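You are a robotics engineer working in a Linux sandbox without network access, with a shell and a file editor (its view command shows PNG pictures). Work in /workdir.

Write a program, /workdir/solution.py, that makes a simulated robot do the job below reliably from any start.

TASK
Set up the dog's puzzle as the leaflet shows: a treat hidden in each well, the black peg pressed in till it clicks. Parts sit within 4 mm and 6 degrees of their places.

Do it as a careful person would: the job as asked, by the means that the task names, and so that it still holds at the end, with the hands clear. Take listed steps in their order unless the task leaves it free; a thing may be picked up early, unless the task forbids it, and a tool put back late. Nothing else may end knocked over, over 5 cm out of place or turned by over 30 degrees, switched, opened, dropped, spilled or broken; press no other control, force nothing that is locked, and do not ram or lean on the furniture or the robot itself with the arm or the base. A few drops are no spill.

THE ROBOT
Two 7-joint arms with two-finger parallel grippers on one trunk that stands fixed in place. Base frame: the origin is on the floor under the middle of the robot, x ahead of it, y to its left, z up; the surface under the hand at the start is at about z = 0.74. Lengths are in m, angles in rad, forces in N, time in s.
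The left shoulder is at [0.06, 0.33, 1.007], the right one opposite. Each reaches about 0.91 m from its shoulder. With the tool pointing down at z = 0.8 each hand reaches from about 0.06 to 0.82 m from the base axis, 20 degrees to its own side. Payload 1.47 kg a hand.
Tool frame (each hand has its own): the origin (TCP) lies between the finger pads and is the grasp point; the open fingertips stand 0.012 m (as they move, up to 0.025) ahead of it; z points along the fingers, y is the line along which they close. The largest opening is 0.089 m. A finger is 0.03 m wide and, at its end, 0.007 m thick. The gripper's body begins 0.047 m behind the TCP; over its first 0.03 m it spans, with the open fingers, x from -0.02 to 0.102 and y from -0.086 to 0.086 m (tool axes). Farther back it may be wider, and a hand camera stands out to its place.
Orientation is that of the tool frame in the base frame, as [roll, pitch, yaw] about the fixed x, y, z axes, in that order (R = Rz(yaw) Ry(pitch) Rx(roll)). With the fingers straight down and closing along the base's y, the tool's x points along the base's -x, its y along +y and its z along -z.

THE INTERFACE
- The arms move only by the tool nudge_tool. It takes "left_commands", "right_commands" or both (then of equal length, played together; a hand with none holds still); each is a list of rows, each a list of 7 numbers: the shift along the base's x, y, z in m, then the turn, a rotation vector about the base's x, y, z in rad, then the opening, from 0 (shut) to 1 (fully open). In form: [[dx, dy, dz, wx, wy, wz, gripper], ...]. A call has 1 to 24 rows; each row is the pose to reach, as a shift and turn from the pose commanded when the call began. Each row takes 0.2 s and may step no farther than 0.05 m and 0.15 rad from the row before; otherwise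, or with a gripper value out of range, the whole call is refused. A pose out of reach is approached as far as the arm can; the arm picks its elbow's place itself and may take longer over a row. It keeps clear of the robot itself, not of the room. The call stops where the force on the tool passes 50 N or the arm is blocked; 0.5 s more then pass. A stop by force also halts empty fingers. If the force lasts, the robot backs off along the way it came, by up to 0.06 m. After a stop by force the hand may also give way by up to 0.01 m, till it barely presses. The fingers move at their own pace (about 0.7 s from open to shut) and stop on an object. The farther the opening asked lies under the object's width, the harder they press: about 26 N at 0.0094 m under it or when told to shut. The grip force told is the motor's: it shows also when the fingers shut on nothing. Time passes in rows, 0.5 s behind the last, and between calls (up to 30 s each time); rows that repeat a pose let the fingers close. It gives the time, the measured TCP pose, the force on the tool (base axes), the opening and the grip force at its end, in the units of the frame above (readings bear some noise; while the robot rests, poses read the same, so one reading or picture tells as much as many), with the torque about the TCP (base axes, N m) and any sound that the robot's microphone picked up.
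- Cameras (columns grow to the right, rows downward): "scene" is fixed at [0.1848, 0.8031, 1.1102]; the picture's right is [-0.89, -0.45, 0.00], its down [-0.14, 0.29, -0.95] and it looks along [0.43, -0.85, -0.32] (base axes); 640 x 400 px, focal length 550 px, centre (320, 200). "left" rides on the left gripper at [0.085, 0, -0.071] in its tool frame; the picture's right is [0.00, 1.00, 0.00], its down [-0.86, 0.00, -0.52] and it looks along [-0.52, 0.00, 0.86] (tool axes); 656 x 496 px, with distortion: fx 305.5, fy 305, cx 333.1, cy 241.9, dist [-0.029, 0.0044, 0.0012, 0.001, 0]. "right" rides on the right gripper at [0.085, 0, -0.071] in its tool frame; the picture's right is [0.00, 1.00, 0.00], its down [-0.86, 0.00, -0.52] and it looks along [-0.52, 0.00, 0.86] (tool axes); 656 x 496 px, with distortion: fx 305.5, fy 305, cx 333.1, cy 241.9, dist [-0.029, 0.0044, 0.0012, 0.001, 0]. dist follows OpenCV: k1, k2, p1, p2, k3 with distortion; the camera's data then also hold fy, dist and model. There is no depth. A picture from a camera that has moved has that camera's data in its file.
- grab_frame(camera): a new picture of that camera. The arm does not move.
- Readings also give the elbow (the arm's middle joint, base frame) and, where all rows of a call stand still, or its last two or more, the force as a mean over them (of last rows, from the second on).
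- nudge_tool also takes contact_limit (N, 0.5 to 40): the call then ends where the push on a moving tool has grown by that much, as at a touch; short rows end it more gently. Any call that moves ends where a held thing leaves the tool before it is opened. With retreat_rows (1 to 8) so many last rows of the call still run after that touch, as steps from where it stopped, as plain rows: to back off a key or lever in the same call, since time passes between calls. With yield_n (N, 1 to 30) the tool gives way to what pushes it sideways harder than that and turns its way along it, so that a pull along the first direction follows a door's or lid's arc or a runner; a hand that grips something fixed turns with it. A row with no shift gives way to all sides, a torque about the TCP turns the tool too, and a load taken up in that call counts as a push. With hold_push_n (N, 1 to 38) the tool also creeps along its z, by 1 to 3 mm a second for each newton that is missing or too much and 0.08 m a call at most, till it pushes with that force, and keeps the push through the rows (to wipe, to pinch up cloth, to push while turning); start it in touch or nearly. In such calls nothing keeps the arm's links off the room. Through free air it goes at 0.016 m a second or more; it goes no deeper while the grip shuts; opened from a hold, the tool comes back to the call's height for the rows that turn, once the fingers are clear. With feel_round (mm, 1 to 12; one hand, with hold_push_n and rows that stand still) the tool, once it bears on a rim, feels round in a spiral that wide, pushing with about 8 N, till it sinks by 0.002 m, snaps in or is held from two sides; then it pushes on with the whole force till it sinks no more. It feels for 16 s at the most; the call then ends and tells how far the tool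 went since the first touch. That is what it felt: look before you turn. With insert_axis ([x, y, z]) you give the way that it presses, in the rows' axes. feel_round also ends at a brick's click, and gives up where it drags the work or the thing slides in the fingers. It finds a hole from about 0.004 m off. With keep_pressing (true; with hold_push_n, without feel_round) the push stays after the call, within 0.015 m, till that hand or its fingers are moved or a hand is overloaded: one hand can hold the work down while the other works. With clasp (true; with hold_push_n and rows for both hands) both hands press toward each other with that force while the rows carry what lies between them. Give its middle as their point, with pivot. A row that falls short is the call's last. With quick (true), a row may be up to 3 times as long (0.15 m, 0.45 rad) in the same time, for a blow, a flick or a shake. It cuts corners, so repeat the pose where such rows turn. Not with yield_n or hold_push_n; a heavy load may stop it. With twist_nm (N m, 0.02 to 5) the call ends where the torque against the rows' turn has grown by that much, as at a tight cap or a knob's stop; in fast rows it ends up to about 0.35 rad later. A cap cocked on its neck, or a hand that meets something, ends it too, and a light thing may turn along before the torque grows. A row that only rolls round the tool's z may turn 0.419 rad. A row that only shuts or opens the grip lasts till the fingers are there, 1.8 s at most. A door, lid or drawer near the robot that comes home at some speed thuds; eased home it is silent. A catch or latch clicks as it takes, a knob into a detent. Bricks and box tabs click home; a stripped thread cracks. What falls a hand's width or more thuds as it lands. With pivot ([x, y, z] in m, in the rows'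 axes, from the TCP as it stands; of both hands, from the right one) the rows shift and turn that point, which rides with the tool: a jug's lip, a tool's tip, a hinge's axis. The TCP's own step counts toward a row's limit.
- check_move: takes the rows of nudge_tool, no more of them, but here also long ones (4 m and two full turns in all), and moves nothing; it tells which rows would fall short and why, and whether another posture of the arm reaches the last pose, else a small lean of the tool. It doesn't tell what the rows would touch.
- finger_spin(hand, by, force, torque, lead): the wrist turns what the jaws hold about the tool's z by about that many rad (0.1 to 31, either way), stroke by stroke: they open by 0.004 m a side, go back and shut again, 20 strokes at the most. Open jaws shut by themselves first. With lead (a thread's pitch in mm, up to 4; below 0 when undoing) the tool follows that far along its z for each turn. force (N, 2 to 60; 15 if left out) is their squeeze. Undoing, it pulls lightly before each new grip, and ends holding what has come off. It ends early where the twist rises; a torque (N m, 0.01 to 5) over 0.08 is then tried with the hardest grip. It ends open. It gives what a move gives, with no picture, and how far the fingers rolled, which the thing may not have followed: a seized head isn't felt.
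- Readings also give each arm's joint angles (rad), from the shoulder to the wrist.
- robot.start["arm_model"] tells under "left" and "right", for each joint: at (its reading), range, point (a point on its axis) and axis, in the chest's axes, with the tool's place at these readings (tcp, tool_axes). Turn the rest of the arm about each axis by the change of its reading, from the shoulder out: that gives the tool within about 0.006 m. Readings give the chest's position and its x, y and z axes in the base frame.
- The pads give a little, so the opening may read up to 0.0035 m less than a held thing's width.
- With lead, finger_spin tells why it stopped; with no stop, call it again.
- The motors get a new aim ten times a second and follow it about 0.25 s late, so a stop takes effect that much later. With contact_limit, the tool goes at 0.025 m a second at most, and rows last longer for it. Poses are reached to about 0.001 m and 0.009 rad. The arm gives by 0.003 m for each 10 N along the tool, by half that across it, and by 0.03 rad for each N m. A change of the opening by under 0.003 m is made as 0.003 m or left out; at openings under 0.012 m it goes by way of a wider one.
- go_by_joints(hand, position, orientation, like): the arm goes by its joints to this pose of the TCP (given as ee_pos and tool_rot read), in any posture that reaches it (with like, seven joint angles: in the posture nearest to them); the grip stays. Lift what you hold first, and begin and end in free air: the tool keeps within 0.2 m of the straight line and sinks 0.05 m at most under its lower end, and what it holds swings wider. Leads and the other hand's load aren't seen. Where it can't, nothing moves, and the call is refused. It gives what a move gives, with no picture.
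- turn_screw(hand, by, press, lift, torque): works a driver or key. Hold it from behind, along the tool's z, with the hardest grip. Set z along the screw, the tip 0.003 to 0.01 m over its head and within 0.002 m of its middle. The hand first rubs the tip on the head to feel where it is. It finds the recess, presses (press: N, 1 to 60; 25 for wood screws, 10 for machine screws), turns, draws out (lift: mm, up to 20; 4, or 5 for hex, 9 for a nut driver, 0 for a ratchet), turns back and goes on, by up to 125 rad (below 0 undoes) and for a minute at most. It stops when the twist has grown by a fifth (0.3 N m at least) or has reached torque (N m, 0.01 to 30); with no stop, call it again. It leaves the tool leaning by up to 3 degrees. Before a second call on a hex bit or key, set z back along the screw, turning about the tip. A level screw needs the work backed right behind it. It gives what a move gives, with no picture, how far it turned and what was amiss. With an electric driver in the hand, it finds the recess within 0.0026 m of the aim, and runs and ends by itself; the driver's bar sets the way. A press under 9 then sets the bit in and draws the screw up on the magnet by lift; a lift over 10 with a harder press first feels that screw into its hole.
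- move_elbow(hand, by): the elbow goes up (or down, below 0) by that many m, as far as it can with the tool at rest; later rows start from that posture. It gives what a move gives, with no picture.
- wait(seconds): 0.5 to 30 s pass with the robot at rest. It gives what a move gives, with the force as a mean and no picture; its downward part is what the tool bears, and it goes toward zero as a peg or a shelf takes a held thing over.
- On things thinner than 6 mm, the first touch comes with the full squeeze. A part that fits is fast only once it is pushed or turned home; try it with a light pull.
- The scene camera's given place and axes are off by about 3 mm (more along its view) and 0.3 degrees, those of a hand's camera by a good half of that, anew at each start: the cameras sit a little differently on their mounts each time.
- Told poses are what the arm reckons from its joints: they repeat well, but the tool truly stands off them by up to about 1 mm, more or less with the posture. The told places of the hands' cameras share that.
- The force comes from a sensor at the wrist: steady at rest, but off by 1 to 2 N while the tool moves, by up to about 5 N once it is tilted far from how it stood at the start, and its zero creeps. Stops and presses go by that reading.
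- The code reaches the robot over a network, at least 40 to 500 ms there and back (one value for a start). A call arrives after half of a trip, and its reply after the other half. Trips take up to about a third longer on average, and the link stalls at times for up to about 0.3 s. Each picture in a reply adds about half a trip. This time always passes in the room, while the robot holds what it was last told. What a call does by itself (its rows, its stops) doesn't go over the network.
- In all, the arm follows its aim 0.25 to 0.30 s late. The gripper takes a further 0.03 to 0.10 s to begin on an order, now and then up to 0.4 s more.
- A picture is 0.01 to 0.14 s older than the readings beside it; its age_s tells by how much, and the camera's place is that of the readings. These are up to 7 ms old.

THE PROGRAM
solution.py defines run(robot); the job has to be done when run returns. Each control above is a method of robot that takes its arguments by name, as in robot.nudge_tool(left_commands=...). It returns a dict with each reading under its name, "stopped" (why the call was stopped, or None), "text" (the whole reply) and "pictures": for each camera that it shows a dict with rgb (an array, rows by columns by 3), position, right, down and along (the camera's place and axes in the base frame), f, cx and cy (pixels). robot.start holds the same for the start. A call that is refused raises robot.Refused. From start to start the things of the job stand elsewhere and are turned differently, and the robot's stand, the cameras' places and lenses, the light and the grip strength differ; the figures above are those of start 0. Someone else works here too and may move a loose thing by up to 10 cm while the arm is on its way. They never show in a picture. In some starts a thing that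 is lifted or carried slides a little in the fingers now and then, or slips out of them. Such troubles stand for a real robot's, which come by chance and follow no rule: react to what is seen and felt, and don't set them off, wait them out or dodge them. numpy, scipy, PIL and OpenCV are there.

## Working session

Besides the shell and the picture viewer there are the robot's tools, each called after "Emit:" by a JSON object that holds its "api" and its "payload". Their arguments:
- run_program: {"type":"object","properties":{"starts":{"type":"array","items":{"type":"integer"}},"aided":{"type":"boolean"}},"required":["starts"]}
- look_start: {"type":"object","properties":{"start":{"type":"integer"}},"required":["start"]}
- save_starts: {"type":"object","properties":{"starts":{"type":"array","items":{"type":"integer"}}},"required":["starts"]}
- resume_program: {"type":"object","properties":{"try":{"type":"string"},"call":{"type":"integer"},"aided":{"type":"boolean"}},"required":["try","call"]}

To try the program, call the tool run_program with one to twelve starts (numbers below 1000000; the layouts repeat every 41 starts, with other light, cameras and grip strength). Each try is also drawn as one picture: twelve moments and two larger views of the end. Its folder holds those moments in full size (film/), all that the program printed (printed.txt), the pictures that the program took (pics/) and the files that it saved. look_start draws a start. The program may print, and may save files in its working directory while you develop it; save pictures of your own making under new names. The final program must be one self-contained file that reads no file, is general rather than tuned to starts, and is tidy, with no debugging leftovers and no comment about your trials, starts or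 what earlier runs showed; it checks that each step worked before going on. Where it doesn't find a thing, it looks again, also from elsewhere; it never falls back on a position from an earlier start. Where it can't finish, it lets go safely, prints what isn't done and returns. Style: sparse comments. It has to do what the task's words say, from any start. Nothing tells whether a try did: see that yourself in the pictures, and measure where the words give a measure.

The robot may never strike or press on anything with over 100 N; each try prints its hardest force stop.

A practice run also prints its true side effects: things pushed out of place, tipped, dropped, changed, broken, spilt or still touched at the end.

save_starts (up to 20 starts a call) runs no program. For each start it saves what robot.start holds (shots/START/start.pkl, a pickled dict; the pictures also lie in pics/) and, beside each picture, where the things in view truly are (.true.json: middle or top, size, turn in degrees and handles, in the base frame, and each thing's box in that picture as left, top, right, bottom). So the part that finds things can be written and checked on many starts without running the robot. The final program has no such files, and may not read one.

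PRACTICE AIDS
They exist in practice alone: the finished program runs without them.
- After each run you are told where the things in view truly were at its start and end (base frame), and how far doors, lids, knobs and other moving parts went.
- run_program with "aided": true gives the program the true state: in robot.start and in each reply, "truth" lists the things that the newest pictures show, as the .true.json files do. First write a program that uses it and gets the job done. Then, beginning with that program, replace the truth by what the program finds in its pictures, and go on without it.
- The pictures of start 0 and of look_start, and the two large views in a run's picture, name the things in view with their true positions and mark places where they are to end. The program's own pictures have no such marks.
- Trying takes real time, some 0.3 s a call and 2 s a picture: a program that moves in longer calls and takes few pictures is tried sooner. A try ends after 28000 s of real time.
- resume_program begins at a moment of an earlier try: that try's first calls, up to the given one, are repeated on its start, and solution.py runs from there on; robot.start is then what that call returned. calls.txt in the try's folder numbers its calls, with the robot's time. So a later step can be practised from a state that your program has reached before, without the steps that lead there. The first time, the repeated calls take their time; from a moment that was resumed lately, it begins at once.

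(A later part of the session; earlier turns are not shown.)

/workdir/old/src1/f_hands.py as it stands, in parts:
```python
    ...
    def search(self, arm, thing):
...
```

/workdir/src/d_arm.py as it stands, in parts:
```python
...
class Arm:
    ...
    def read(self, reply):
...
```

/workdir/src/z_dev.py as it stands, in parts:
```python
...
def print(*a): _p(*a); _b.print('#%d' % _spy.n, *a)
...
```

View /workdir/view/a.png

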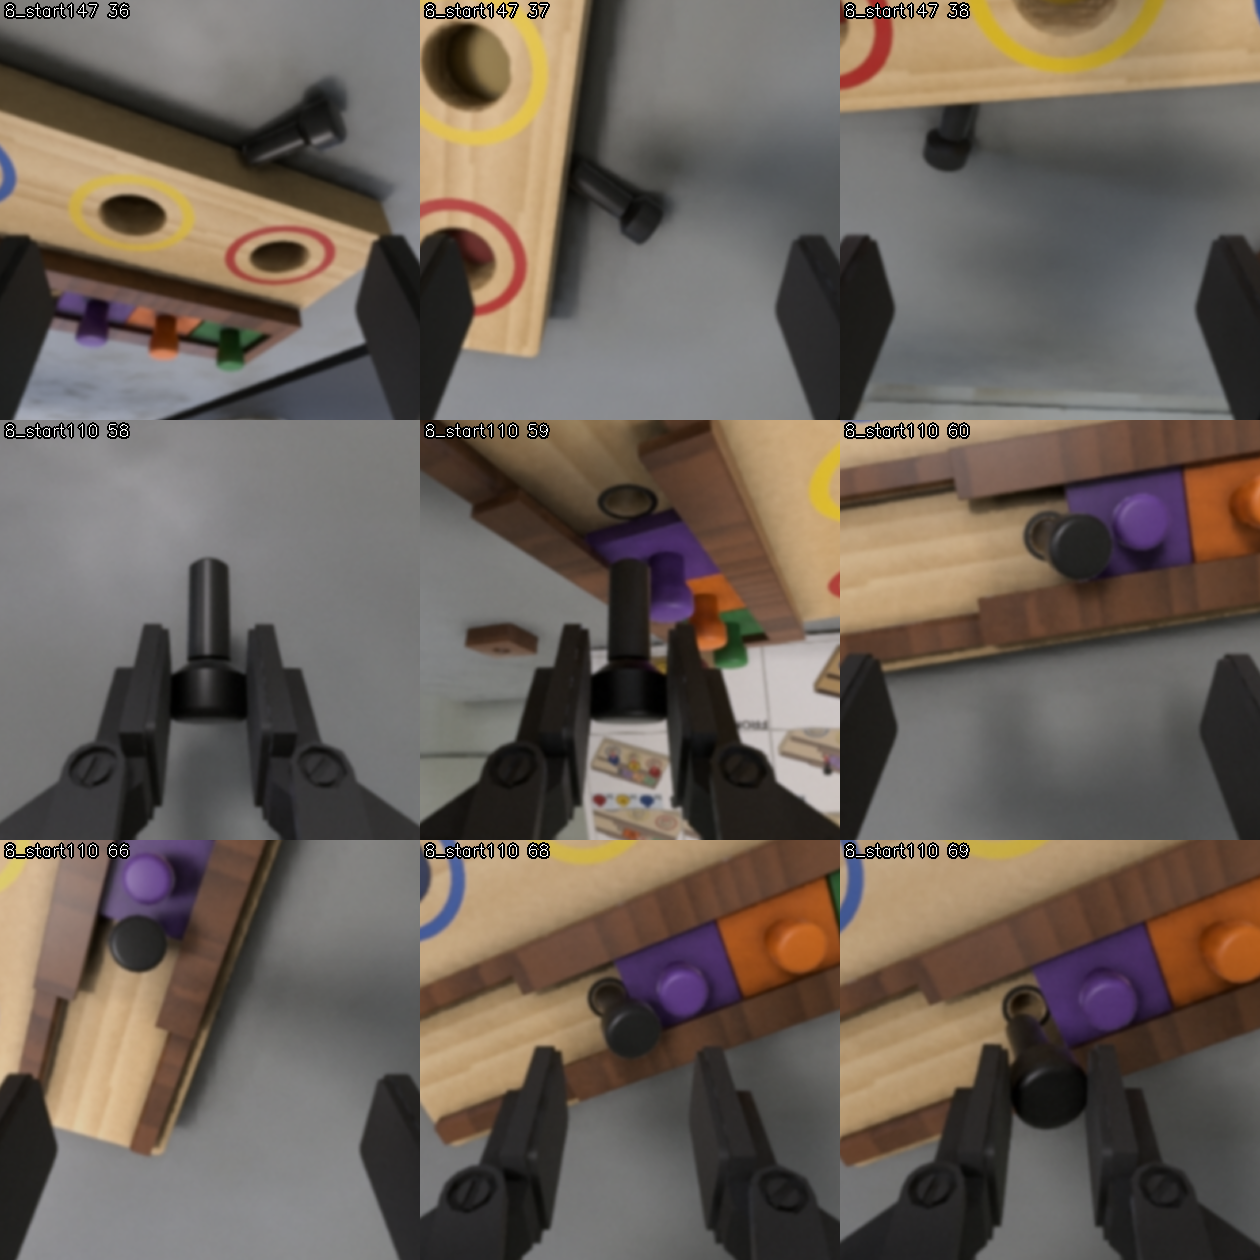

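```bash
cd /workdir; python - <<'EOF'
import glob,re
import numpy as np
n=0; errs=[]
for f in sorted(glob.glob('runs/0[12]*/log.txt')):
    if int(f[5:8])<17: continue
    L=open(f).read().splitlines()
    for i,l in enumerate(L):
        if 'sight_load' in l and ' peg ' in l and re.search(r'lean [0-4]\.',l) and 'hover' in L[i-1]:
            seg=[]
            for x in L[i+1:i+16]:
                seg.append(x)
                if 'peg_in_hole ' in x and 'LOOK' not in x and x.startswith(' ') or x.startswith('Trying'): break
            n+=1
            b=re.search(r'err \[(.*?)\]',seg[0]); p=re.search(r'err \[(.*?)\]',l)
            if any('stopped' in x for x in seg) or not any('peg_in_hole True' in x for x in seg):
                print('==',f[5:-8],l.split('|')[1],'board',b and b.group(1))
                for x in seg[1:]:
                    if 'set_down' in x or 'release' in x and 'rise' not in x or x.startswith(('    peg_in','Try')): print('   ',re.sub(r"\{'stopped': 'stopped in row \d+ \(\w+ hand\):",'STOP',x)[:210])
print(n)
EOF
```

```text
== 017_start18  err [-0.3   0.55 -0.77] yaw 72.0 tilt 1 board -0.64 -0.14 -0.64
    #186 t367 r set_down<bring  [579.4  46.5 832.4] F [-0.1, 0.6, -0.3] op 23.5/28  
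    #187 t369 r set_down<bring {'contact_limit': 4} [579.2  46.8 826.1] F [-0.7, 0.7, 0.2] op 23.5/27 STOP the force on the tool changed by as much as was asked'} [ 0.89  1.07 -0.24  0.86 -0.21  1.51 -0.96]
    #188 t370 r grip<set_down  [579.4  46.7 826.2] F [-0.8, 0.5, -0.2] op 23.5/28  
    #189 t374 r set_down<bring {'hold_push_n': 8, 'insert_axis': [0, 0, -1], 'feel_round': 4} [579.5  47.6 811.4] F [-1.0, 0.1, 1.6] op 23.5/28 STOP it sank and bears again, or is held from two sides', 'the right t
    #190 t376 r set_down<bring  [579.4  47.3 820.2] F [-0.9, 0.5, 1.1] op 23.5/28  
    #191 t377 r grip<release  [579.3  47.4 819. ] F [-0.6, 0.7, -0.1] op 30.5/0  
        peg_in_hole True [0.84] peg [581.36  32.62 783.13] yaw 21.3 lean 0.0 | err [-0.64 -0.38 -7.87] yaw 72.0 tilt 1
== 017_start19  err [-0.09 -0.73 -0.55] yaw -88.0 tilt 0 board -0.91 -0.36 -0.49
    #163 t352 r set_down<bring  [631.4  20.6 833.4] F [0.7, 0.0, 1.0] op 23.6/28  
    #164 t354 r set_down<bring {'contact_limit': 4} [631.6  20.3 824.9] F [1.5, -0.2, 0.7] op 23.6/28 STOP the force on the tool changed by as much as was asked'} [0.23 0.94 0.23 1.15 0.45 1.18 1.22]
    #165 t355 r grip<set_down  [631.6  20.5 825.4] F [1.0, -0.2, 1.3] op 23.6/28  
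    #166 t358 r set_down<bring {'hold_push_n': 8, 'insert_axis': [0, 0, -1], 'feel_round': 4} [632.3  20.1 815.5] F [1.0, 0.0, 2.3] op 23.6/28 STOP it sank and bears again, or is held from two sides', 'the right to
    #167 t360 r set_down<bring  [632.3  20.1 820. ] F [0.4, -0.4, 2.0] op 23.6/28  
    #168 t361 r grip<release  [632.3  20.1 819.8] F [0.7, -0.1, 1.1] op 30.4/0  
        peg_in_hole True [0.85] peg [623.17  35.02 783.02] yaw -21.1 lean 0.0 | err [-0.83  0.02 -7.98] yaw -88.0 tilt 1
== 017_start4  err [-0.73  0.69 -0.8 ] yaw -113.0 tilt 1 board 0.79 0.02 0.18
    #188 t362 r set_down<bring  [ 634.3 -148.5  832.5] F [0.9, -0.3, -0.7] op 24.0/25  
    #189 t364 r set_down<bring {'contact_limit': 4} [ 633.7 -148.5  823.8] F [0.8, -0.1, -0.8] op 24.0/25 STOP the force on the tool changed by as much as was asked'} [ 0.24  0.81 -0.2   1.34  0.71  1.37  0.85]
    #190 t365 r grip<set_down  [ 634.2 -148.3  824.3] F [0.8, -0.2, -0.7] op 24.0/25  
    #191 t368 r set_down<bring {'hold_push_n': 8, 'insert_axis': [0, 0, -1], 'feel_round': 4} [ 633.2 -148.8  814.8] F [1.2, 0.0, 0.6] op 24.0/25 STOP it sank and bears again, or is held from two sides', 'the right
    #192 t369 r set_down<bring  [ 633.3 -149.   819.7] F [0.9, -0.4, -0.8] op 24.0/25  
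    #193 t370 r grip<release  [ 633.4 -148.9  819.7] F [0.9, -0.2, -0.6] op 31.7/0  
        peg_in_hole True [0.73] peg [ 624.98 -133.4   783.09] yaw -90.4 lean 0.0 | err [-0.02  0.6  -7.91] yaw -113.0 tilt 2
== 018_start41  err [ 0.63  0.8  -1.46] yaw -171.0 tilt 1 board -0.26  0.78 -1.49
    #168 t362 r set_down<bring  [485.5 -32.7 826. ] F [0.5, 0.7, -0.3] op 23.7/28  
    #169 t364 r set_down<bring {'contact_limit': 4} [485.2 -33.  819. ] F [0.0, 0.5, 0.2] op 23.7/28 STOP the force on the tool changed by as much as was asked'} [ 1.11  0.5  -0.19  2.01 -1.04  1.05 -0.76]
    #170 t366 r grip<set_down  [485.2 -33.  819. ] F [-0.1, 0.4, 0.0] op 23.7/28  
    #171 t369 r set_down<bring {'hold_push_n': 8, 'insert_axis': [0, 0, -1], 'feel_round': 4} [484.6 -33.  811.4] F [0.9, 1.0, 1.5] op 23.7/28 STOP it sank and bears again, or is held from two sides', 'the right to
    #172 t370 r set_down<bring  [484.5 -32.8 812.9] F [0.5, 1.0, 0.3] op 23.7/28  
    #173 t371 r grip<release  [484.5 -32.8 812.9] F [0.2, 0.9, 0.0] op 30.3/0  
        peg_in_hole True [0.83] peg [502.82 -46.82 783.16] yaw 94.1 lean 0.0 | err [ 1.82  0.18 -7.84] yaw -172.0 tilt 2
== 018_start42  err [-0.73  0.15 -1.61] yaw -17.0 tilt 1 board 1.08 0.55 0.17
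    #161 t307 l set_down<bring  [516.5  11.8 834.2] F [-0.6, -0.2, 0.0] op 24.0/27  [ 0.04  1.13  0.92  1.04 -0.4   1.74  0.81]
    #162 t309 l set_down<bring {'contact_limit': 4} [516.5  11.3 825.2] F [-0.6, -0.2, 0.1] op 24.0/28 STOP the force on the tool changed by as much as was asked'} [ 0.04  1.13  0.91  1.04 -0.41  1.72  0.8 ]
    #163 t310 l grip<set_down  [516.6  11.2 825.4] F [-0.5, -0.2, 0.2] op 24.0/28  [ 0.04  1.13  0.91  1.04 -0.41  1.72  0.8 ]
    #164 t313 l set_down<bring {'hold_push_n': 8, 'insert_axis': [0, 0, -1], 'feel_round': 4} [516.6   9.8 811.9] F [-0.6, -0.5, 1.1] op 24.0/28 STOP it sank and bears again, or is held from two sides', 'the left t
    #165 t315 l set_down<bring  [516.8   9.7 820.9] F [-0.8, 0.0, -0.1] op 24.0/28  [ 0.08  1.16  0.88  0.98 -0.4   1.76  0.8 ]
    #166 t316 l grip<release  [516.8   9.8 820.8] F [-0.8, 0.0, 0.2] op 31.2/0  [ 0.08  1.16  0.88  0.98 -0.4   1.76  0.8 ]
        peg_in_hole True [0.83] peg [499.87  12.01 782.84] yaw -13.9 lean 0.0 | err [-1.13  2.01 -8.16] yaw -17.0 tilt 3
== 018_start44  err [ 1.5  -1.23  0.14] yaw -47.0 tilt 1 board  1.05 -0.87 -0.28
    #184 t364 r set_down<bring  [ 584.6 -123.3  832.2] F [0.4, 1.3, -1.3] op 23.6/28  
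    #185 t367 r set_down<bring {'contact_limit': 4} [ 585.  -123.9  824.5] F [0.3, 1.0, -0.8] op 23.6/28 STOP the force on the tool changed by as much as was asked'} [-0.12  0.57  0.31  1.83  0.69  0.94  1.08]
    #186 t368 r grip<set_down  [ 585.  -123.6  824.8] F [0.3, 1.3, -1.1] op 23.6/28  
    #187 t371 r set_down<bring {'hold_push_n': 8, 'insert_axis': [0, 0, -1], 'feel_round': 4} [ 585.  -124.8  814.9] F [0.0, 0.8, 0.4] op 23.6/28 STOP it sank and bears again, or is held from two sides', 'the right
    #188 t373 r set_down<bring  [ 584.8 -125.   819.5] F [0.2, 1.0, -0.6] op 23.6/28  
    #189 t374 r grip<release  [ 584.8 -125.   819.4] F [0.3, 1.4, -1.0] op 30.4/0  
        peg_in_hole True [0.86] peg [ 581.65 -104.91  783.05] yaw -111.2 lean 0.0 | err [ 0.65  1.09 -7.95] yaw -46.0 tilt 2
== 018_start47  err [-0.39  0.4  -0.04] yaw 177.0 tilt 0 board -0.66 -0.2  -0.16
    #186 t367 r set_down<bring  [558.5 -28.2 830.8] F [-1.2, 0.9, 0.8] op 24.0/28  [ 1.33  0.64 -0.68  1.88 -0.48  0.72 -1.31]
    #187 t369 r set_down<bring {'contact_limit': 4} [558.2 -27.7 823.3] F [-1.3, 0.7, 0.8] op 24.0/28 STOP the force on the tool changed by as much as was asked'} [ 1.33  0.65 -0.67  1.88 -0.48  0.71 -1.3 ]
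    #188 t370 r grip<set_down  [558.3 -27.6 823.6] F [-1.2, 0.7, 0.8] op 24.0/28  [ 1.33  0.65 -0.67  1.88 -0.48  0.71 -1.3 ]
    #189 t374 r set_down<bring {'hold_push_n': 8, 'insert_axis': [0, 0, -1], 'feel_round': 4} [558.3 -27.1 814.5] F [-1.1, 1.2, 1.7] op 24.0/28 STOP it sank and bears again, or is held from two sides', 'the right t
    #190 t375 r set_down<bring  [558.4 -27.  818. ] F [-1.5, 0.5, 1.7] op 24.0/28  [ 1.32  0.67 -0.66  1.87 -0.49  0.72 -1.29]
    #191 t376 r grip<release  [558.3 -26.9 817.9] F [-1.1, 0.6, 0.8] op 31.2/0  [ 1.32  0.67 -0.66  1.87 -0.49  0.72 -1.29]
        peg_in_hole True [0.82] peg [570.68 -38.84 783.1 ] yaw 106.1 lean 0.0 | err [-0.32 -0.84 -7.9 ] yaw 177.0 tilt 0
== 019_start53  err [-0.11  1.33 -1.71] yaw -59.0 tilt 1 board  0.24 -1.32 -0.07
    #197 t369 r set_down<bring  [ 506.9 -157.9  833. ] F [0.6, 0.2, -0.5] op 23.9/28  
    #198 t371 r set_down<bring {'contact_limit': 4} [ 506.9 -157.8  825.5] F [0.2, 0.8, 0.2] op 23.9/28 STOP the force on the tool changed by as much as was asked'} [0.06 0.29 0.09 2.18 0.8  0.86 0.95]
    #199 t372 r grip<set_down  [ 506.9 -157.8  825.6] F [0.0, 0.7, 0.2] op 23.9/27  
    #200 t377 r set_down<bring {'hold_push_n': 8, 'insert_axis': [0, 0, -1], 'feel_round': 4} [ 506.  -159.3  817.3] F [0.3, 0.5, 1.1] op 23.9/28 STOP it sank and bears again, or is held from two sides', 'the right
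    #201 t378 r set_down<bring  [ 506.1 -159.4  819.1] F [0.0, 0.8, -0.3] op 23.9/27  
    #202 t380 r grip<release  [ 506.2 -159.4  819.2] F [0.0, 0.5, 0.0] op 31.2/0  
        peg_in_hole True [0.86] peg [ 503.71 -140.32  783.03] yaw -88.8 lean 0.0 | err [ 1.71  0.68 -7.97] yaw -53.0 tilt 4
== 019_start56  err [ 0.28 -0.17 -2.03] yaw -54.0 tilt 1 board  1.26 -1.49 -0.39
    #175 t404 r set_down<bring  [619.2  46.5 830.6] F [0.3, -0.1, -0.3] op 23.6/28  
    #176 t406 r set_down<bring {'contact_limit': 4} [619.1  47.1 822.2] F [0.3, -0.1, -0.3] op 23.6/28 STOP the force on the tool changed by as much as was asked'} [0.23 0.79 0.3  1.48 0.53 0.81 1.47]
    #177 t408 r grip<set_down  [619.4  47.  822.5] F [0.3, -0.2, -0.3] op 23.6/28  
    #178 t411 r set_down<bring {'hold_push_n': 8, 'insert_axis': [0, 0, -1], 'feel_round': 4} [619.9  47.1 809.6] F [0.2, 0.2, 0.6] op 23.6/28 STOP it sank and bears again, or is held from two sides', 'the right to
    #179 t413 r set_down<bring  [619.8  47.2 817.7] F [0.4, -0.2, -0.2] op 23.6/28  
    #180 t414 r grip<release  [619.8  47.2 817.7] F [0.3, -0.1, -0.2] op 30.4/0  
        peg_in_hole True [0.86] peg [616.84  63.77 783.29] yaw 4.6 lean 0.0 | err [ 0.84 -0.23 -7.71] yaw -54.0 tilt 1
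== 019_start59  err [-0.6   0.87 -0.09] yaw 72.0 tilt 0 board -0.4  -0.3  -0.65
    #197 t419 r set_down<bring  [579.1  46.7 834.6] F [-0.3, -0.2, -0.7] op 23.5/28  
    #198 t421 r set_down<bring {'contact_limit': 4} [579.   47.1 827.6] F [-0.6, 0.0, -0.6] op 23.5/28 STOP the force on the tool changed by as much as was asked'} [ 0.87  1.07 -0.2   0.83 -0.25  1.54 -0.95]
    #199 t422 r grip<set_down  [579.2  46.9 827.8] F [-0.3, -0.1, -0.6] op 23.5/28  
    #200 t426 r set_down<bring {'hold_push_n': 8, 'insert_axis': [0, 0, -1], 'feel_round': 4} [579.2  47.9 812.9] F [-0.7, 0.0, 0.8] op 23.5/28 STOP it sank and bears again, or is held from two sides', 'the right t
    #201 t428 r set_down<bring  [579.1  47.8 822.3] F [-0.8, 0.0, 0.0] op 23.5/28  
    #202 t429 r grip<release  [579.3  47.6 821. ] F [-0.6, -0.2, -0.7] op 30.3/0  
        peg_in_hole True [0.86] peg [581.66  31.96 783.1 ] yaw 21.4 lean 0.0 | err [-0.34 -1.04 -7.9 ] yaw 72.0 tilt 0
== 020_start48  err [ 0.54  0.56 -0.01] yaw 13.0 tilt 1 board  0.96  0.1  -0.4 
    #188 t408 l set_down<bring  [606.5 -68.1 830.7] F [-1.5, 0.2, 0.9] op 23.8/22  [ 0.29  0.84  0.69  1.54 -1.42  1.11 -1.21]
    #189 t410 l set_down<bring {'contact_limit': 4} [606.3 -67.9 818.1] F [-1.9, 0.4, 0.8] op 23.8/23 STOP the force on the tool changed by as much as was asked'} [ 0.3   0.86  0.68  1.54 -1.43  1.1  -1.19]
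    #190 t411 l grip<set_down  [606.3 -67.9 818.1] F [-1.7, 0.1, 0.9] op 23.8/23  [ 0.3   0.86  0.68  1.54 -1.43  1.1  -1.19]
    #191 t413 l grip<release  [606.3 -67.9 818.1] F [-1.6, 0.2, 0.9] op 30.2/0  [ 0.3   0.86  0.68  1.54 -1.43  1.1  -1.19]
        peg_in_hole True [0.87] peg [622.27 -62.59 782.84] yaw -88.9 lean 0.0 | err [ 2.27  0.41 -8.16] yaw 13.0 tilt 1
== 021_start42  err [ 0.36  0.91 -1.27] yaw -42.0 tilt 1 board  1.16  1.23 -0.17
    #224 t458 r set_down<bring  [516.9  11.8 832.7] F [0.4, 0.1, -0.1] op 23.6/28  
    #225 t460 r set_down<bring {'contact_limit': 4} [517.4  11.9 824.3] F [0.2, -0.4, 0.5] op 23.6/28 STOP the force on the tool changed by as much as was asked'} [0.4  1.01 0.24 0.96 0.12 1.7  0.56]
    #226 t461 r grip<set_down  [517.5  12.  824.4] F [0.4, -0.1, -0.2] op 23.6/28  
    #227 t465 r set_down<bring {'hold_push_n': 8, 'insert_axis': [0, 0, -1], 'feel_round': 4} [517.4  10.2 810.9] F [0.1, -0.3, 1.2] op 23.6/28 STOP it sank and bears again, or is held from two sides', 'the right t
    #228 t466 r set_down<bring  [517.3  10.1 820.2] F [0.4, 0.2, -0.4] op 23.6/28  
    #229 t467 r grip<release  [517.3  10.1 820. ] F [0.3, 0.1, -0.3] op 30.4/0  
        peg_in_hole True [0.81] peg [500.16  12.35 783.15] yaw -13.9 lean 0.0 | err [ 2.16  1.35 -7.85] yaw -32.0 tilt 5
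== 021_start44  err [-0.21  0.19 -0.65] yaw -88.0 tilt 1 board  0.4  -0.37  0.06
    #202 t424 r set_down<bring  [ 567.2 -100.4  834.5] F [1.2, 0.1, 1.0] op 24.0/28  
    #203 t427 r set_down<bring {'contact_limit': 4} [ 567.8 -100.5  827.4] F [0.4, -0.3, 1.0] op 24.0/28 STOP the force on the tool changed by as much as was asked'} [ 0.76  0.35 -0.27  2.16 -1.03  0.42 -1.35]
    #204 t428 r grip<set_down  [ 567.9 -100.3  827.5] F [1.1, 0.2, 0.8] op 24.0/28  
    #205 t432 r set_down<bring {'hold_push_n': 8, 'insert_axis': [0, 0, -1], 'feel_round': 4} [ 566.8 -100.1  811.7] F [1.8, 0.3, 1.2] op 23.6/28 STOP it sank and bears again, or is held from two sides', 'the right
    #206 t434 r set_down<bring  [ 566.9 -100.5  821.3] F [1.0, 0.0, 0.6] op 23.6/28  
    #207 t435 r grip<release  [ 566.8 -100.4  821.1] F [0.9, 0.1, 0.4] op 30.7/0  
        peg_in_hole True [0.83] peg [ 581.88 -105.15  782.98] yaw -111.2 lean 0.0 | err [ 0.88 -0.15 -8.02] yaw -87.0 tilt 1
== 022_start47  err [-1.23  0.14  0.12] yaw -131.0 tilt 1 board -0.41 -0.23 -0.08
    #174 t368 r set_down<bring  [558.5 -28.3 829.7] F [-1.5, 0.8, 0.7] op 24.0/28  [ 1.36  0.66 -0.71  1.87 -0.46  0.72 -1.32]
    #175 t370 r set_down<bring {'contact_limit': 4} [558.5 -27.7 823.6] F [-1.1, 0.8, 0.9] op 24.0/28 STOP the force on the tool changed by as much as was asked'} [ 1.36  0.67 -0.7   1.87 -0.46  0.71 -1.31]
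    #176 t371 r grip<set_down  [558.6 -27.8 823.7] F [-1.3, 0.8, 0.8] op 24.0/28  [ 1.36  0.67 -0.71  1.87 -0.46  0.71 -1.31]
    #177 t374 r set_down<bring {'hold_push_n': 8, 'insert_axis': [0, 0, -1], 'feel_round': 4} [557.7 -27.  814.5] F [-0.9, 1.3, 1.7] op 24.0/28 STOP it sank and bears again, or is held from two sides', 'the right t
    #178 t375 r set_down<bring  [557.8 -27.1 817.4] F [-1.6, 0.9, 1.4] op 24.0/28  [ 1.36  0.69 -0.7   1.87 -0.47  0.71 -1.29]
    #179 t376 r grip<release  [557.6 -27.1 816.5] F [-1.1, 0.9, 1.2] op 31.2/0  [ 1.36  0.69 -0.7   1.87 -0.47  0.7  -1.29]
        peg_in_hole True [0.83] peg [570.78 -38.98 782.92] yaw 106.1 lean 0.0 | err [-0.22 -0.98 -8.08] yaw -131.0 tilt 0
== 022_start49  err [-0.22 -0.88 -0.44] yaw -44.0 tilt 1 board  0.59  0.47 -0.58
    #201 t456 r set_down<bring  [523.2   5.9 831. ] F [-1.0, 1.4, 1.1] op 23.7/28  
    #202 t458 r set_down<bring {'contact_limit': 4} [523.2   5.9 824.6] F [-1.4, 0.9, 1.6] op 23.7/28 STOP the force on the tool changed by as much as was asked'} [ 0.51  0.45  0.31  2.01 -1.25  0.81 -1.05]
    #203 t460 r grip<set_down  [523.2   5.9 824.7] F [-1.3, 1.2, 1.4] op 23.7/28  
    #204 t464 r set_down<bring {'hold_push_n': 8, 'insert_axis': [0, 0, -1], 'feel_round': 4} [521.6   5.2 810.2] F [-0.5, 2.1, 1.9] op 23.7/28 STOP it sank and bears again, or is held from two sides', 'the right t
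    #205 t465 r set_down<bring  [521.5   5.2 818.8] F [-1.4, 1.6, 1.3] op 23.7/28  
    #206 t467 r grip<release  [521.5   5.2 818.6] F [-1.4, 1.4, 1.1] op 30.8/0  
        peg_in_hole True [0.85] peg [538.3   -1.51 783.01] yaw 89.4 lean 0.0 | err [ 0.3  -0.51 -7.99] yaw -44.0 tilt 1
== 022_start53  err [-0.26  0.4  -1.05] yaw -60.0 tilt 1 board  0.46 -1.28  0.03
    #205 t406 r set_down<bring  [ 505.5 -157.2  832. ] F [0.3, -0.1, -0.1] op 23.9/28  
    #206 t408 r set_down<bring {'contact_limit': 4} [ 506.  -156.8  823.5] F [0.3, 0.7, -0.4] op 23.9/28 STOP the force on the tool changed by as much as was asked'} [0.02 0.29 0.14 2.19 0.79 0.85 0.95]
    #207 t410 r grip<set_down  [ 505.9 -157.2  823.6] F [0.2, 2.5, 0.6] op 23.9/28  
    #208 t413 r set_down<bring {'hold_push_n': 8, 'insert_axis': [0, 0, -1], 'feel_round': 4} [ 506.2 -158.3  816.1] F [0.4, 0.7, 0.0] op 23.9/28 STOP it sank and bears again, or is held from two sides', 'the right
    #209 t414 r set_down<bring  [ 506.3 -158.4  819.2] F [0.2, 0.1, -0.2] op 23.9/28  
    #210 t415 r grip<release  [ 506.3 -158.4  819.2] F [0.1, 0.1, -0.2] op 31.2/0  
        peg_in_hole True [0.82] peg [ 502.5  -140.7   783.27] yaw -89.1 lean 0.0 | err [-0.5   0.3  -7.73] yaw -59.0 tilt 4
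== 024_start20  err [-0.29 -0.83 -0.85] yaw -31.0 tilt 1 board  0.   -0.13  0.04
    #170 t331 r set_down<bring  [ 646.4 -100.8  831.4] F [0.1, -0.1, 0.1] op 23.6/27  
    #171 t333 r set_down<bring {'contact_limit': 4} [ 646.5 -100.5  823.9] F [0.3, -0.2, -0.1] op 23.6/28 STOP the force on the tool changed by as much as was asked'} [ 0.36  0.96 -0.37  1.13  0.93  1.53  0.86]
    #172 t334 r grip<set_down  [ 647.  -101.   823.6] F [0.1, 0.0, 0.2] op 23.6/28  
    #173 t342 r set_down<bring {'hold_push_n': 8, 'insert_axis': [0, 0, -1], 'feel_round': 4} [ 644.8 -102.1  812.6] F [0.9, 0.3, 0.4] op 23.6/28 STOP it sank and bears again, or is held from two sides', 'the right
    #174 t343 r set_down<bring  [ 644.6 -101.6  818.8] F [0.2, -0.1, -0.1] op 23.6/28  
    #175 t344 r grip<release  [ 644.6 -101.6  818.8] F [0.0, -0.1, 0.3] op 30.4/0  
        peg_in_hole True [0.86] peg [637.82 -86.24 783.07] yaw -97.4 lean 0.1 | err [-0.18  0.76 -7.93] yaw -32.0 tilt 4
== 024_start26  err [-0.24  0.34 -0.06] yaw -90.0 tilt 1 board -0.85  0.5  -0.23
    #196 t410 r set_down<bring  [529.7 -15.  830.8] F [2.5, 0.0, 2.0] op 23.7/28  
    #197 t412 r set_down<bring {'contact_limit': 4} [529.7 -14.6 823.4] F [2.1, -0.2, 1.8] op 23.7/27 STOP the force on the tool changed by as much as was asked'} [ 0.7   0.66  0.16  1.63 -0.82  1.25 -0.82]
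    #198 t413 r grip<set_down  [529.6 -14.6 823.4] F [2.5, -0.2, 1.5] op 23.7/28  
    #199 t416 r set_down<bring {'hold_push_n': 8, 'insert_axis': [0, 0, -1], 'feel_round': 4} [530.2 -13.5 812.1] F [3.7, 1.0, 1.3] op 23.7/28 STOP it sank and bears again, or is held from two sides', 'the right to
    #200 t418 r set_down<bring  [529.8 -13.6 818.9] F [1.9, 0.2, 2.2] op 23.7/28  
    #201 t419 r grip<release  [529.8 -13.7 818.7] F [2.6, 0.2, 1.8] op 30.7/0  
        peg_in_hole True [0.84] peg [538.02 -29.97 783.18] yaw 105.4 lean 0.0 | err [ 0.02 -0.97 -7.82] yaw -90.0 tilt 2
== 027_start103  err [-0.78  0.43 -2.28] yaw -79.0 tilt 1 board  0.04 -0.76  0.32
    #168 t353 r set_down<bring  [567.4 -59.1 835.2] F [0.1, 0.2, -0.1] op 24.1/28  
    #169 t356 r set_down<bring {'contact_limit': 4} [567.4 -58.4 825.6] F [-0.3, 0.1, 0.6] op 24.1/28 STOP the force on the tool changed by as much as was asked'} [ 0.41  0.78 -0.16  1.37  0.61  1.42  0.74]
    #170 t357 r grip<set_down  [567.4 -58.4 825.6] F [-0.1, 0.2, 0.1] op 24.1/28  
    #171 t362 r set_down<bring {'hold_push_n': 8, 'insert_axis': [0, 0, -1], 'feel_round': 4} [567.7 -60.8 817.8] F [0.5, 0.8, 0.5] op 24.1/28 STOP it sank and bears again, or is held from two sides', 'the right to
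    #172 t363 r set_down<bring  [567.8 -60.8 821.8] F [0.0, 0.4, 0.0] op 24.1/28  
    #173 t365 r grip<release  [567.8 -60.8 821.8] F [-0.1, 0.4, 0.2] op 31.6/0  
        peg_in_hole True [0.88] peg [554.81 -48.3  783.09] yaw -51.2 lean 0.0 | err [-1.19  1.7  -7.91] yaw -79.0 tilt 4
== 027_start24  err [ 0.35  0.54 -1.83] yaw 7.0 tilt 0 board  1.64  0.37 -0.37
    #173 t350 r set_down<bring  [534.4  14.4 832.9] F [-0.3, 0.1, 0.6] op 23.6/28  
    #174 t352 r set_down<bring {'contact_limit': 4} [534.   14.6 824.3] F [-0.4, 0.1, 0.4] op 23.6/28 STOP the force on the tool changed by as much as was asked'} [0.28 0.94 0.31 1.12 0.2  1.52 0.81]
    #175 t353 r grip<set_down  [534.2  14.7 824.6] F [-0.9, -0.1, 0.1] op 23.6/28  
    #176 t371 r set_down<bring {'hold_push_n': 8, 'insert_axis': [0, 0, -1], 'feel_round': 4} [529.5  15.2 815.5] F [2.0, -4.0, 11.8] op 23.6/27 {'the right tool went since the first touch': [-0.0047, 0.0005, -0.00
    #177 t372 r set_down<bring  [529.4  15.2 815.5] F [5.1, -1.2, 3.0] op 23.6/28  
    #178 t374 r grip<set_down  [529.4  15.2 815.5] F [4.8, -1.6, 2.9] op 23.6/28  
    #179 t375 r grip<release  [529.4  15.2 815.4] F [0.0, 0.2, 0.8] op 30.4/0  
        peg_in_hole True [0.87] peg [517.59  20.67 783.06] yaw 11.9 lean 0.0 | err [ 1.59  0.67 -1.94] yaw 7.0 tilt 4
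== 027_start65  err [-0.43  1.09 -2.99] yaw 7.0 tilt 0 board  0.33 -0.56 -0.32
    #183 t348 r set_down<bring  [531.   13.2 834.5] F [0.3, 0.4, 0.5] op 23.7/28  
    #184 t350 r set_down<bring {'contact_limit': 4} [531.3  14.4 824.9] F [-0.1, 0.4, 0.7] op 23.7/28 STOP the force on the tool changed by as much as was asked'} [0.25 0.93 0.35 1.15 0.16 1.5  0.83]
    #185 t351 r grip<set_down  [531.4  14.3 825. ] F [-0.1, 0.2, 0.5] op 23.7/28  
    #186 t369 r set_down<bring {'hold_push_n': 8, 'insert_axis': [0, 0, -1], 'feel_round': 4} [531.2  16.9 814. ] F [-1.0, -0.1, 11.4] op 23.7/28 {'the right tool went since the first touch': [-0.0002, 0.0023, -0.0
    #187 t370 r set_down<bring  [531.   16.9 814. ] F [1.9, 2.8, -0.4] op 23.7/28  
    #188 t371 r grip<set_down  [531.   16.9 814. ] F [1.9, 2.9, -0.5] op 23.7/28  
    #189 t373 r grip<release  [530.4  15.7 814.3] F [-0.2, -0.3, 2.2] op 30.4/0  
        peg_in_hole True [0.85] peg [515.79  19.95 783.15] yaw 11.6 lean 0.0 | err [-0.21 -1.05 -0.85] yaw 11.0 tilt 3
== 028_start108  err [ 1.08  0.04 -0.24] yaw -48.0 tilt 2 board  0.82  0.78 -0.07
    #207 t423 r set_down<bring  [525.3 -18.2 831.2] F [0.4, 0.1, 0.1] op 23.7/28  
    #208 t425 r set_down<bring {'contact_limit': 4} [525.2 -17.6 823.8] F [0.3, 0.1, -0.1] op 23.7/28 STOP the force on the tool changed by as much as was asked'} [ 0.75  0.5   0.07  1.9  -0.97  0.96 -0.95]
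    #209 t426 r grip<set_down  [525.2 -17.6 823.7] F [0.1, 0.2, -0.1] op 23.7/28  
    #210 t441 r set_down<bring {'hold_push_n': 8, 'insert_axis': [0, 0, -1], 'feel_round': 4} [527.5 -18.  812.3] F [1.0, 1.2, 0.1] op 23.7/28 STOP it sank and bears again, or is held from two sides', 'the right to
    #211 t443 r set_down<bring  [527.3 -18.1 818.9] F [0.2, 0.5, 0.3] op 23.7/28  
    #212 t444 r grip<release  [527.3 -18.1 818.8] F [0.3, 0.2, 0.0] op 30.4/0  
        peg_in_hole True [0.85] peg [538.67 -29.99 783.15] yaw 105.7 lean 0.0 | err [-0.33  0.01 -7.85] yaw -51.0 tilt 3
== 028_start109  err [-1.7   1.94  0.26] yaw -100.0 tilt 0 board  0.01  0.78 -0.35
    #264 t522 r set_down<bring  [513.2 -78.  830.6] F [-0.3, 0.9, 1.5] op 23.7/22  
    #265 t524 r set_down<bring {'contact_limit': 4} [512.6 -77.5 824. ] F [-0.3, 0.9, 1.7] op 23.7/22 STOP the force on the tool changed by as much as was asked'} [ 0.5   0.38  0.26  2.1  -1.09  0.93 -0.91]
    #266 t525 r grip<set_down  [512.9 -78.  824.5] F [-1.0, 2.0, 2.1] op 23.7/22  
    #267 t530 r set_down<bring {'hold_push_n': 8, 'insert_axis': [0, 0, -1], 'feel_round': 4} [512.2 -78.2 812.6] F [0.3, 1.7, 3.0] op 23.7/22 STOP it sank and bears again, or is held from two sides', 'the right to
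    #268 t531 r set_down<bring  [512.2 -78.2 818.2] F [-0.6, 0.6, 2.4] op 23.7/22  
    #269 t533 r grip<release  [511.9 -78.1 817.9] F [-0.5, 0.8, 1.8] op 30.8/0  
        peg_in_hole True [0.86] peg [525.86 -88.82 783.37] yaw 87.7 lean 0.0 | err [-0.14  1.18 -7.63] yaw -100.0 tilt 4
== 028_start110  err [-0.32  0.14 -1.21] yaw 129.0 tilt 0 board -1.72  0.59 -0.22
    #235 t476 r set_down<bring  [487.1 -62.1 833.1] F [0.3, -0.2, 0.5] op 23.6/27  
    #236 t478 r set_down<bring {'contact_limit': 4} [487.7 -62.4 824.2] F [0.4, -0.8, 0.1] op 23.6/28 STOP the force on the tool changed by as much as was asked'} [ 0.41  0.25  0.29  2.28 -1.19  0.63 -1.11]
    #237 t479 r grip<set_down  [487.7 -62.2 824.2] F [0.9, -2.3, 0.7] op 23.6/28  
    #238 t488 r set_down<bring {'hold_push_n': 8, 'insert_axis': [0, 0, -1], 'feel_round': 4} [485.8 -65.7 814.3] F [-1.2, -3.9, 2.4] op 23.6/28 STOP it sank and bears again, or is held from two sides', 'the right 
    #239 t489 r set_down<bring  [485.2 -65.2 819.6] F [-1.8, -4.0, 0.9] op 23.6/28  
    #240 t491 r grip<release  [485.  -64.8 819.8] F [0.3, -0.4, 0.1] op 30.4/0  
        peg_in_hole False [0.16] peg [500.93 -72.4  789.84] yaw -20.0 lean 1.4 | err [-8.07 -1.4  -0.16] yaw 151.0 tilt 15
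== 028_start143  err [ 0.36 -0.17 -0.61] yaw 169.0 tilt 1 board  0.53 -0.56 -0.29
    #233 t476 r set_down<bring  [ 649.1 -101.1  832.9] F [-0.3, -0.6, -0.9] op 23.7/27  
    #234 t478 r set_down<bring {'contact_limit': 4} [ 648.5 -101.3  824.6] F [-0.8, -1.0, -0.6] op 23.7/28 STOP the force on the tool changed by as much as was asked'} [-0.04  0.96  0.33  1.15  0.4   1.33  1.08]
    #235 t479 r grip<set_down  [ 648.7 -101.2  824.8] F [-0.6, -0.9, -0.7] op 23.7/28  
    #236 t482 r set_down<bring {'hold_push_n': 8, 'insert_axis': [0, 0, -1], 'feel_round': 4} [ 648.3 -102.5  814.5] F [-0.2, -0.7, 0.2] op 23.7/28 STOP it sank and bears again, or is held from two sides', 'the rig
    #237 t484 r set_down<bring  [ 648.2 -102.7  819.3] F [-0.5, -1.1, 0.1] op 23.7/28  
    #238 t485 r grip<release  [ 648.1 -102.7  819.1] F [-0.5, -0.8, -0.8] op 30.4/0  
        peg_in_hole True [0.86] peg [640.84 -86.92 783.39] yaw -97.3 lean 0.0 | err [ 0.84  1.08 -7.61] yaw 170.0 tilt 3
== 028_start45  err [-0.76 -0.24 -0.8 ] yaw 35.0 tilt 0 board -0.41 -1.4  -0.64
    #194 t404 r set_down<bring  [ 631.5 -149.9  831. ] F [0.0, 0.0, -0.2] op 23.8/27  
    #195 t406 r set_down<bring {'contact_limit': 4} [ 631.5 -149.9  823.1] F [-0.2, 0.2, -0.1] op 23.8/28 STOP the force on the tool changed by as much as was asked'} [-0.18  0.69  0.34  1.64  0.59  0.99  1.11]
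    #196 t408 r grip<set_down  [ 631.7 -150.   823.4] F [-0.3, 0.1, -0.1] op 23.8/28  
    #197 t412 r set_down<bring {'hold_push_n': 8, 'insert_axis': [0, 0, -1], 'feel_round': 4} [ 631.5 -150.7  810.6] F [0.5, 0.2, 1.3] op 23.8/28 STOP it sank and bears again, or is held from two sides', 'the right
    #198 t413 r set_down<bring  [ 631.4 -150.9  818.2] F [-0.5, -0.3, 0.7] op 23.8/28  
    #199 t415 r grip<release  [ 631.4 -150.9  818. ] F [0.0, 0.2, -0.2] op 30.4/0  
        peg_in_hole True [0.81] peg [ 627.41 -130.81  782.97] yaw -88.8 lean 0.0 | err [-0.59  2.19 -8.03] yaw 36.0 tilt 3
== 028_start61  err [-1.18 -1.1  -0.73] yaw -162.0 tilt 1 board -0.25 -1.54 -0.44
    #222 t460 r set_down<bring  [ 647.8 -102.2  832.1] F [0.6, -0.2, -0.4] op 23.6/28  
    #223 t462 r set_down<bring {'contact_limit': 4} [ 648.1 -102.5  824.8] F [0.6, -0.6, -0.1] op 23.6/28 STOP the force on the tool changed by as much as was asked'} [0.06 0.92 0.14 1.18 0.56 1.36 0.99]
    #224 t463 r grip<set_down  [ 648.2 -102.4  824.9] F [0.6, -0.1, -0.5] op 23.6/28  
    #225 t467 r set_down<bring {'hold_push_n': 8, 'insert_axis': [0, 0, -1], 'feel_round': 4} [ 647.3 -102.9  814.1] F [0.0, -0.1, 1.4] op 23.6/28 STOP it sank and bears again, or is held from two sides', 'the righ
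    #226 t468 r set_down<bring  [ 647.3 -102.8  819.6] F [1.1, -0.1, -0.4] op 23.6/28  
    #227 t470 r grip<release  [ 647.3 -102.8  819.5] F [0.9, -0.1, -0.5] op 30.4/0  
        peg_in_hole True [0.87] peg [639.41 -88.29 783.01] yaw -97.2 lean 0.0 | err [-0.59 -1.29 -7.99] yaw -161.0 tilt 1
58
```

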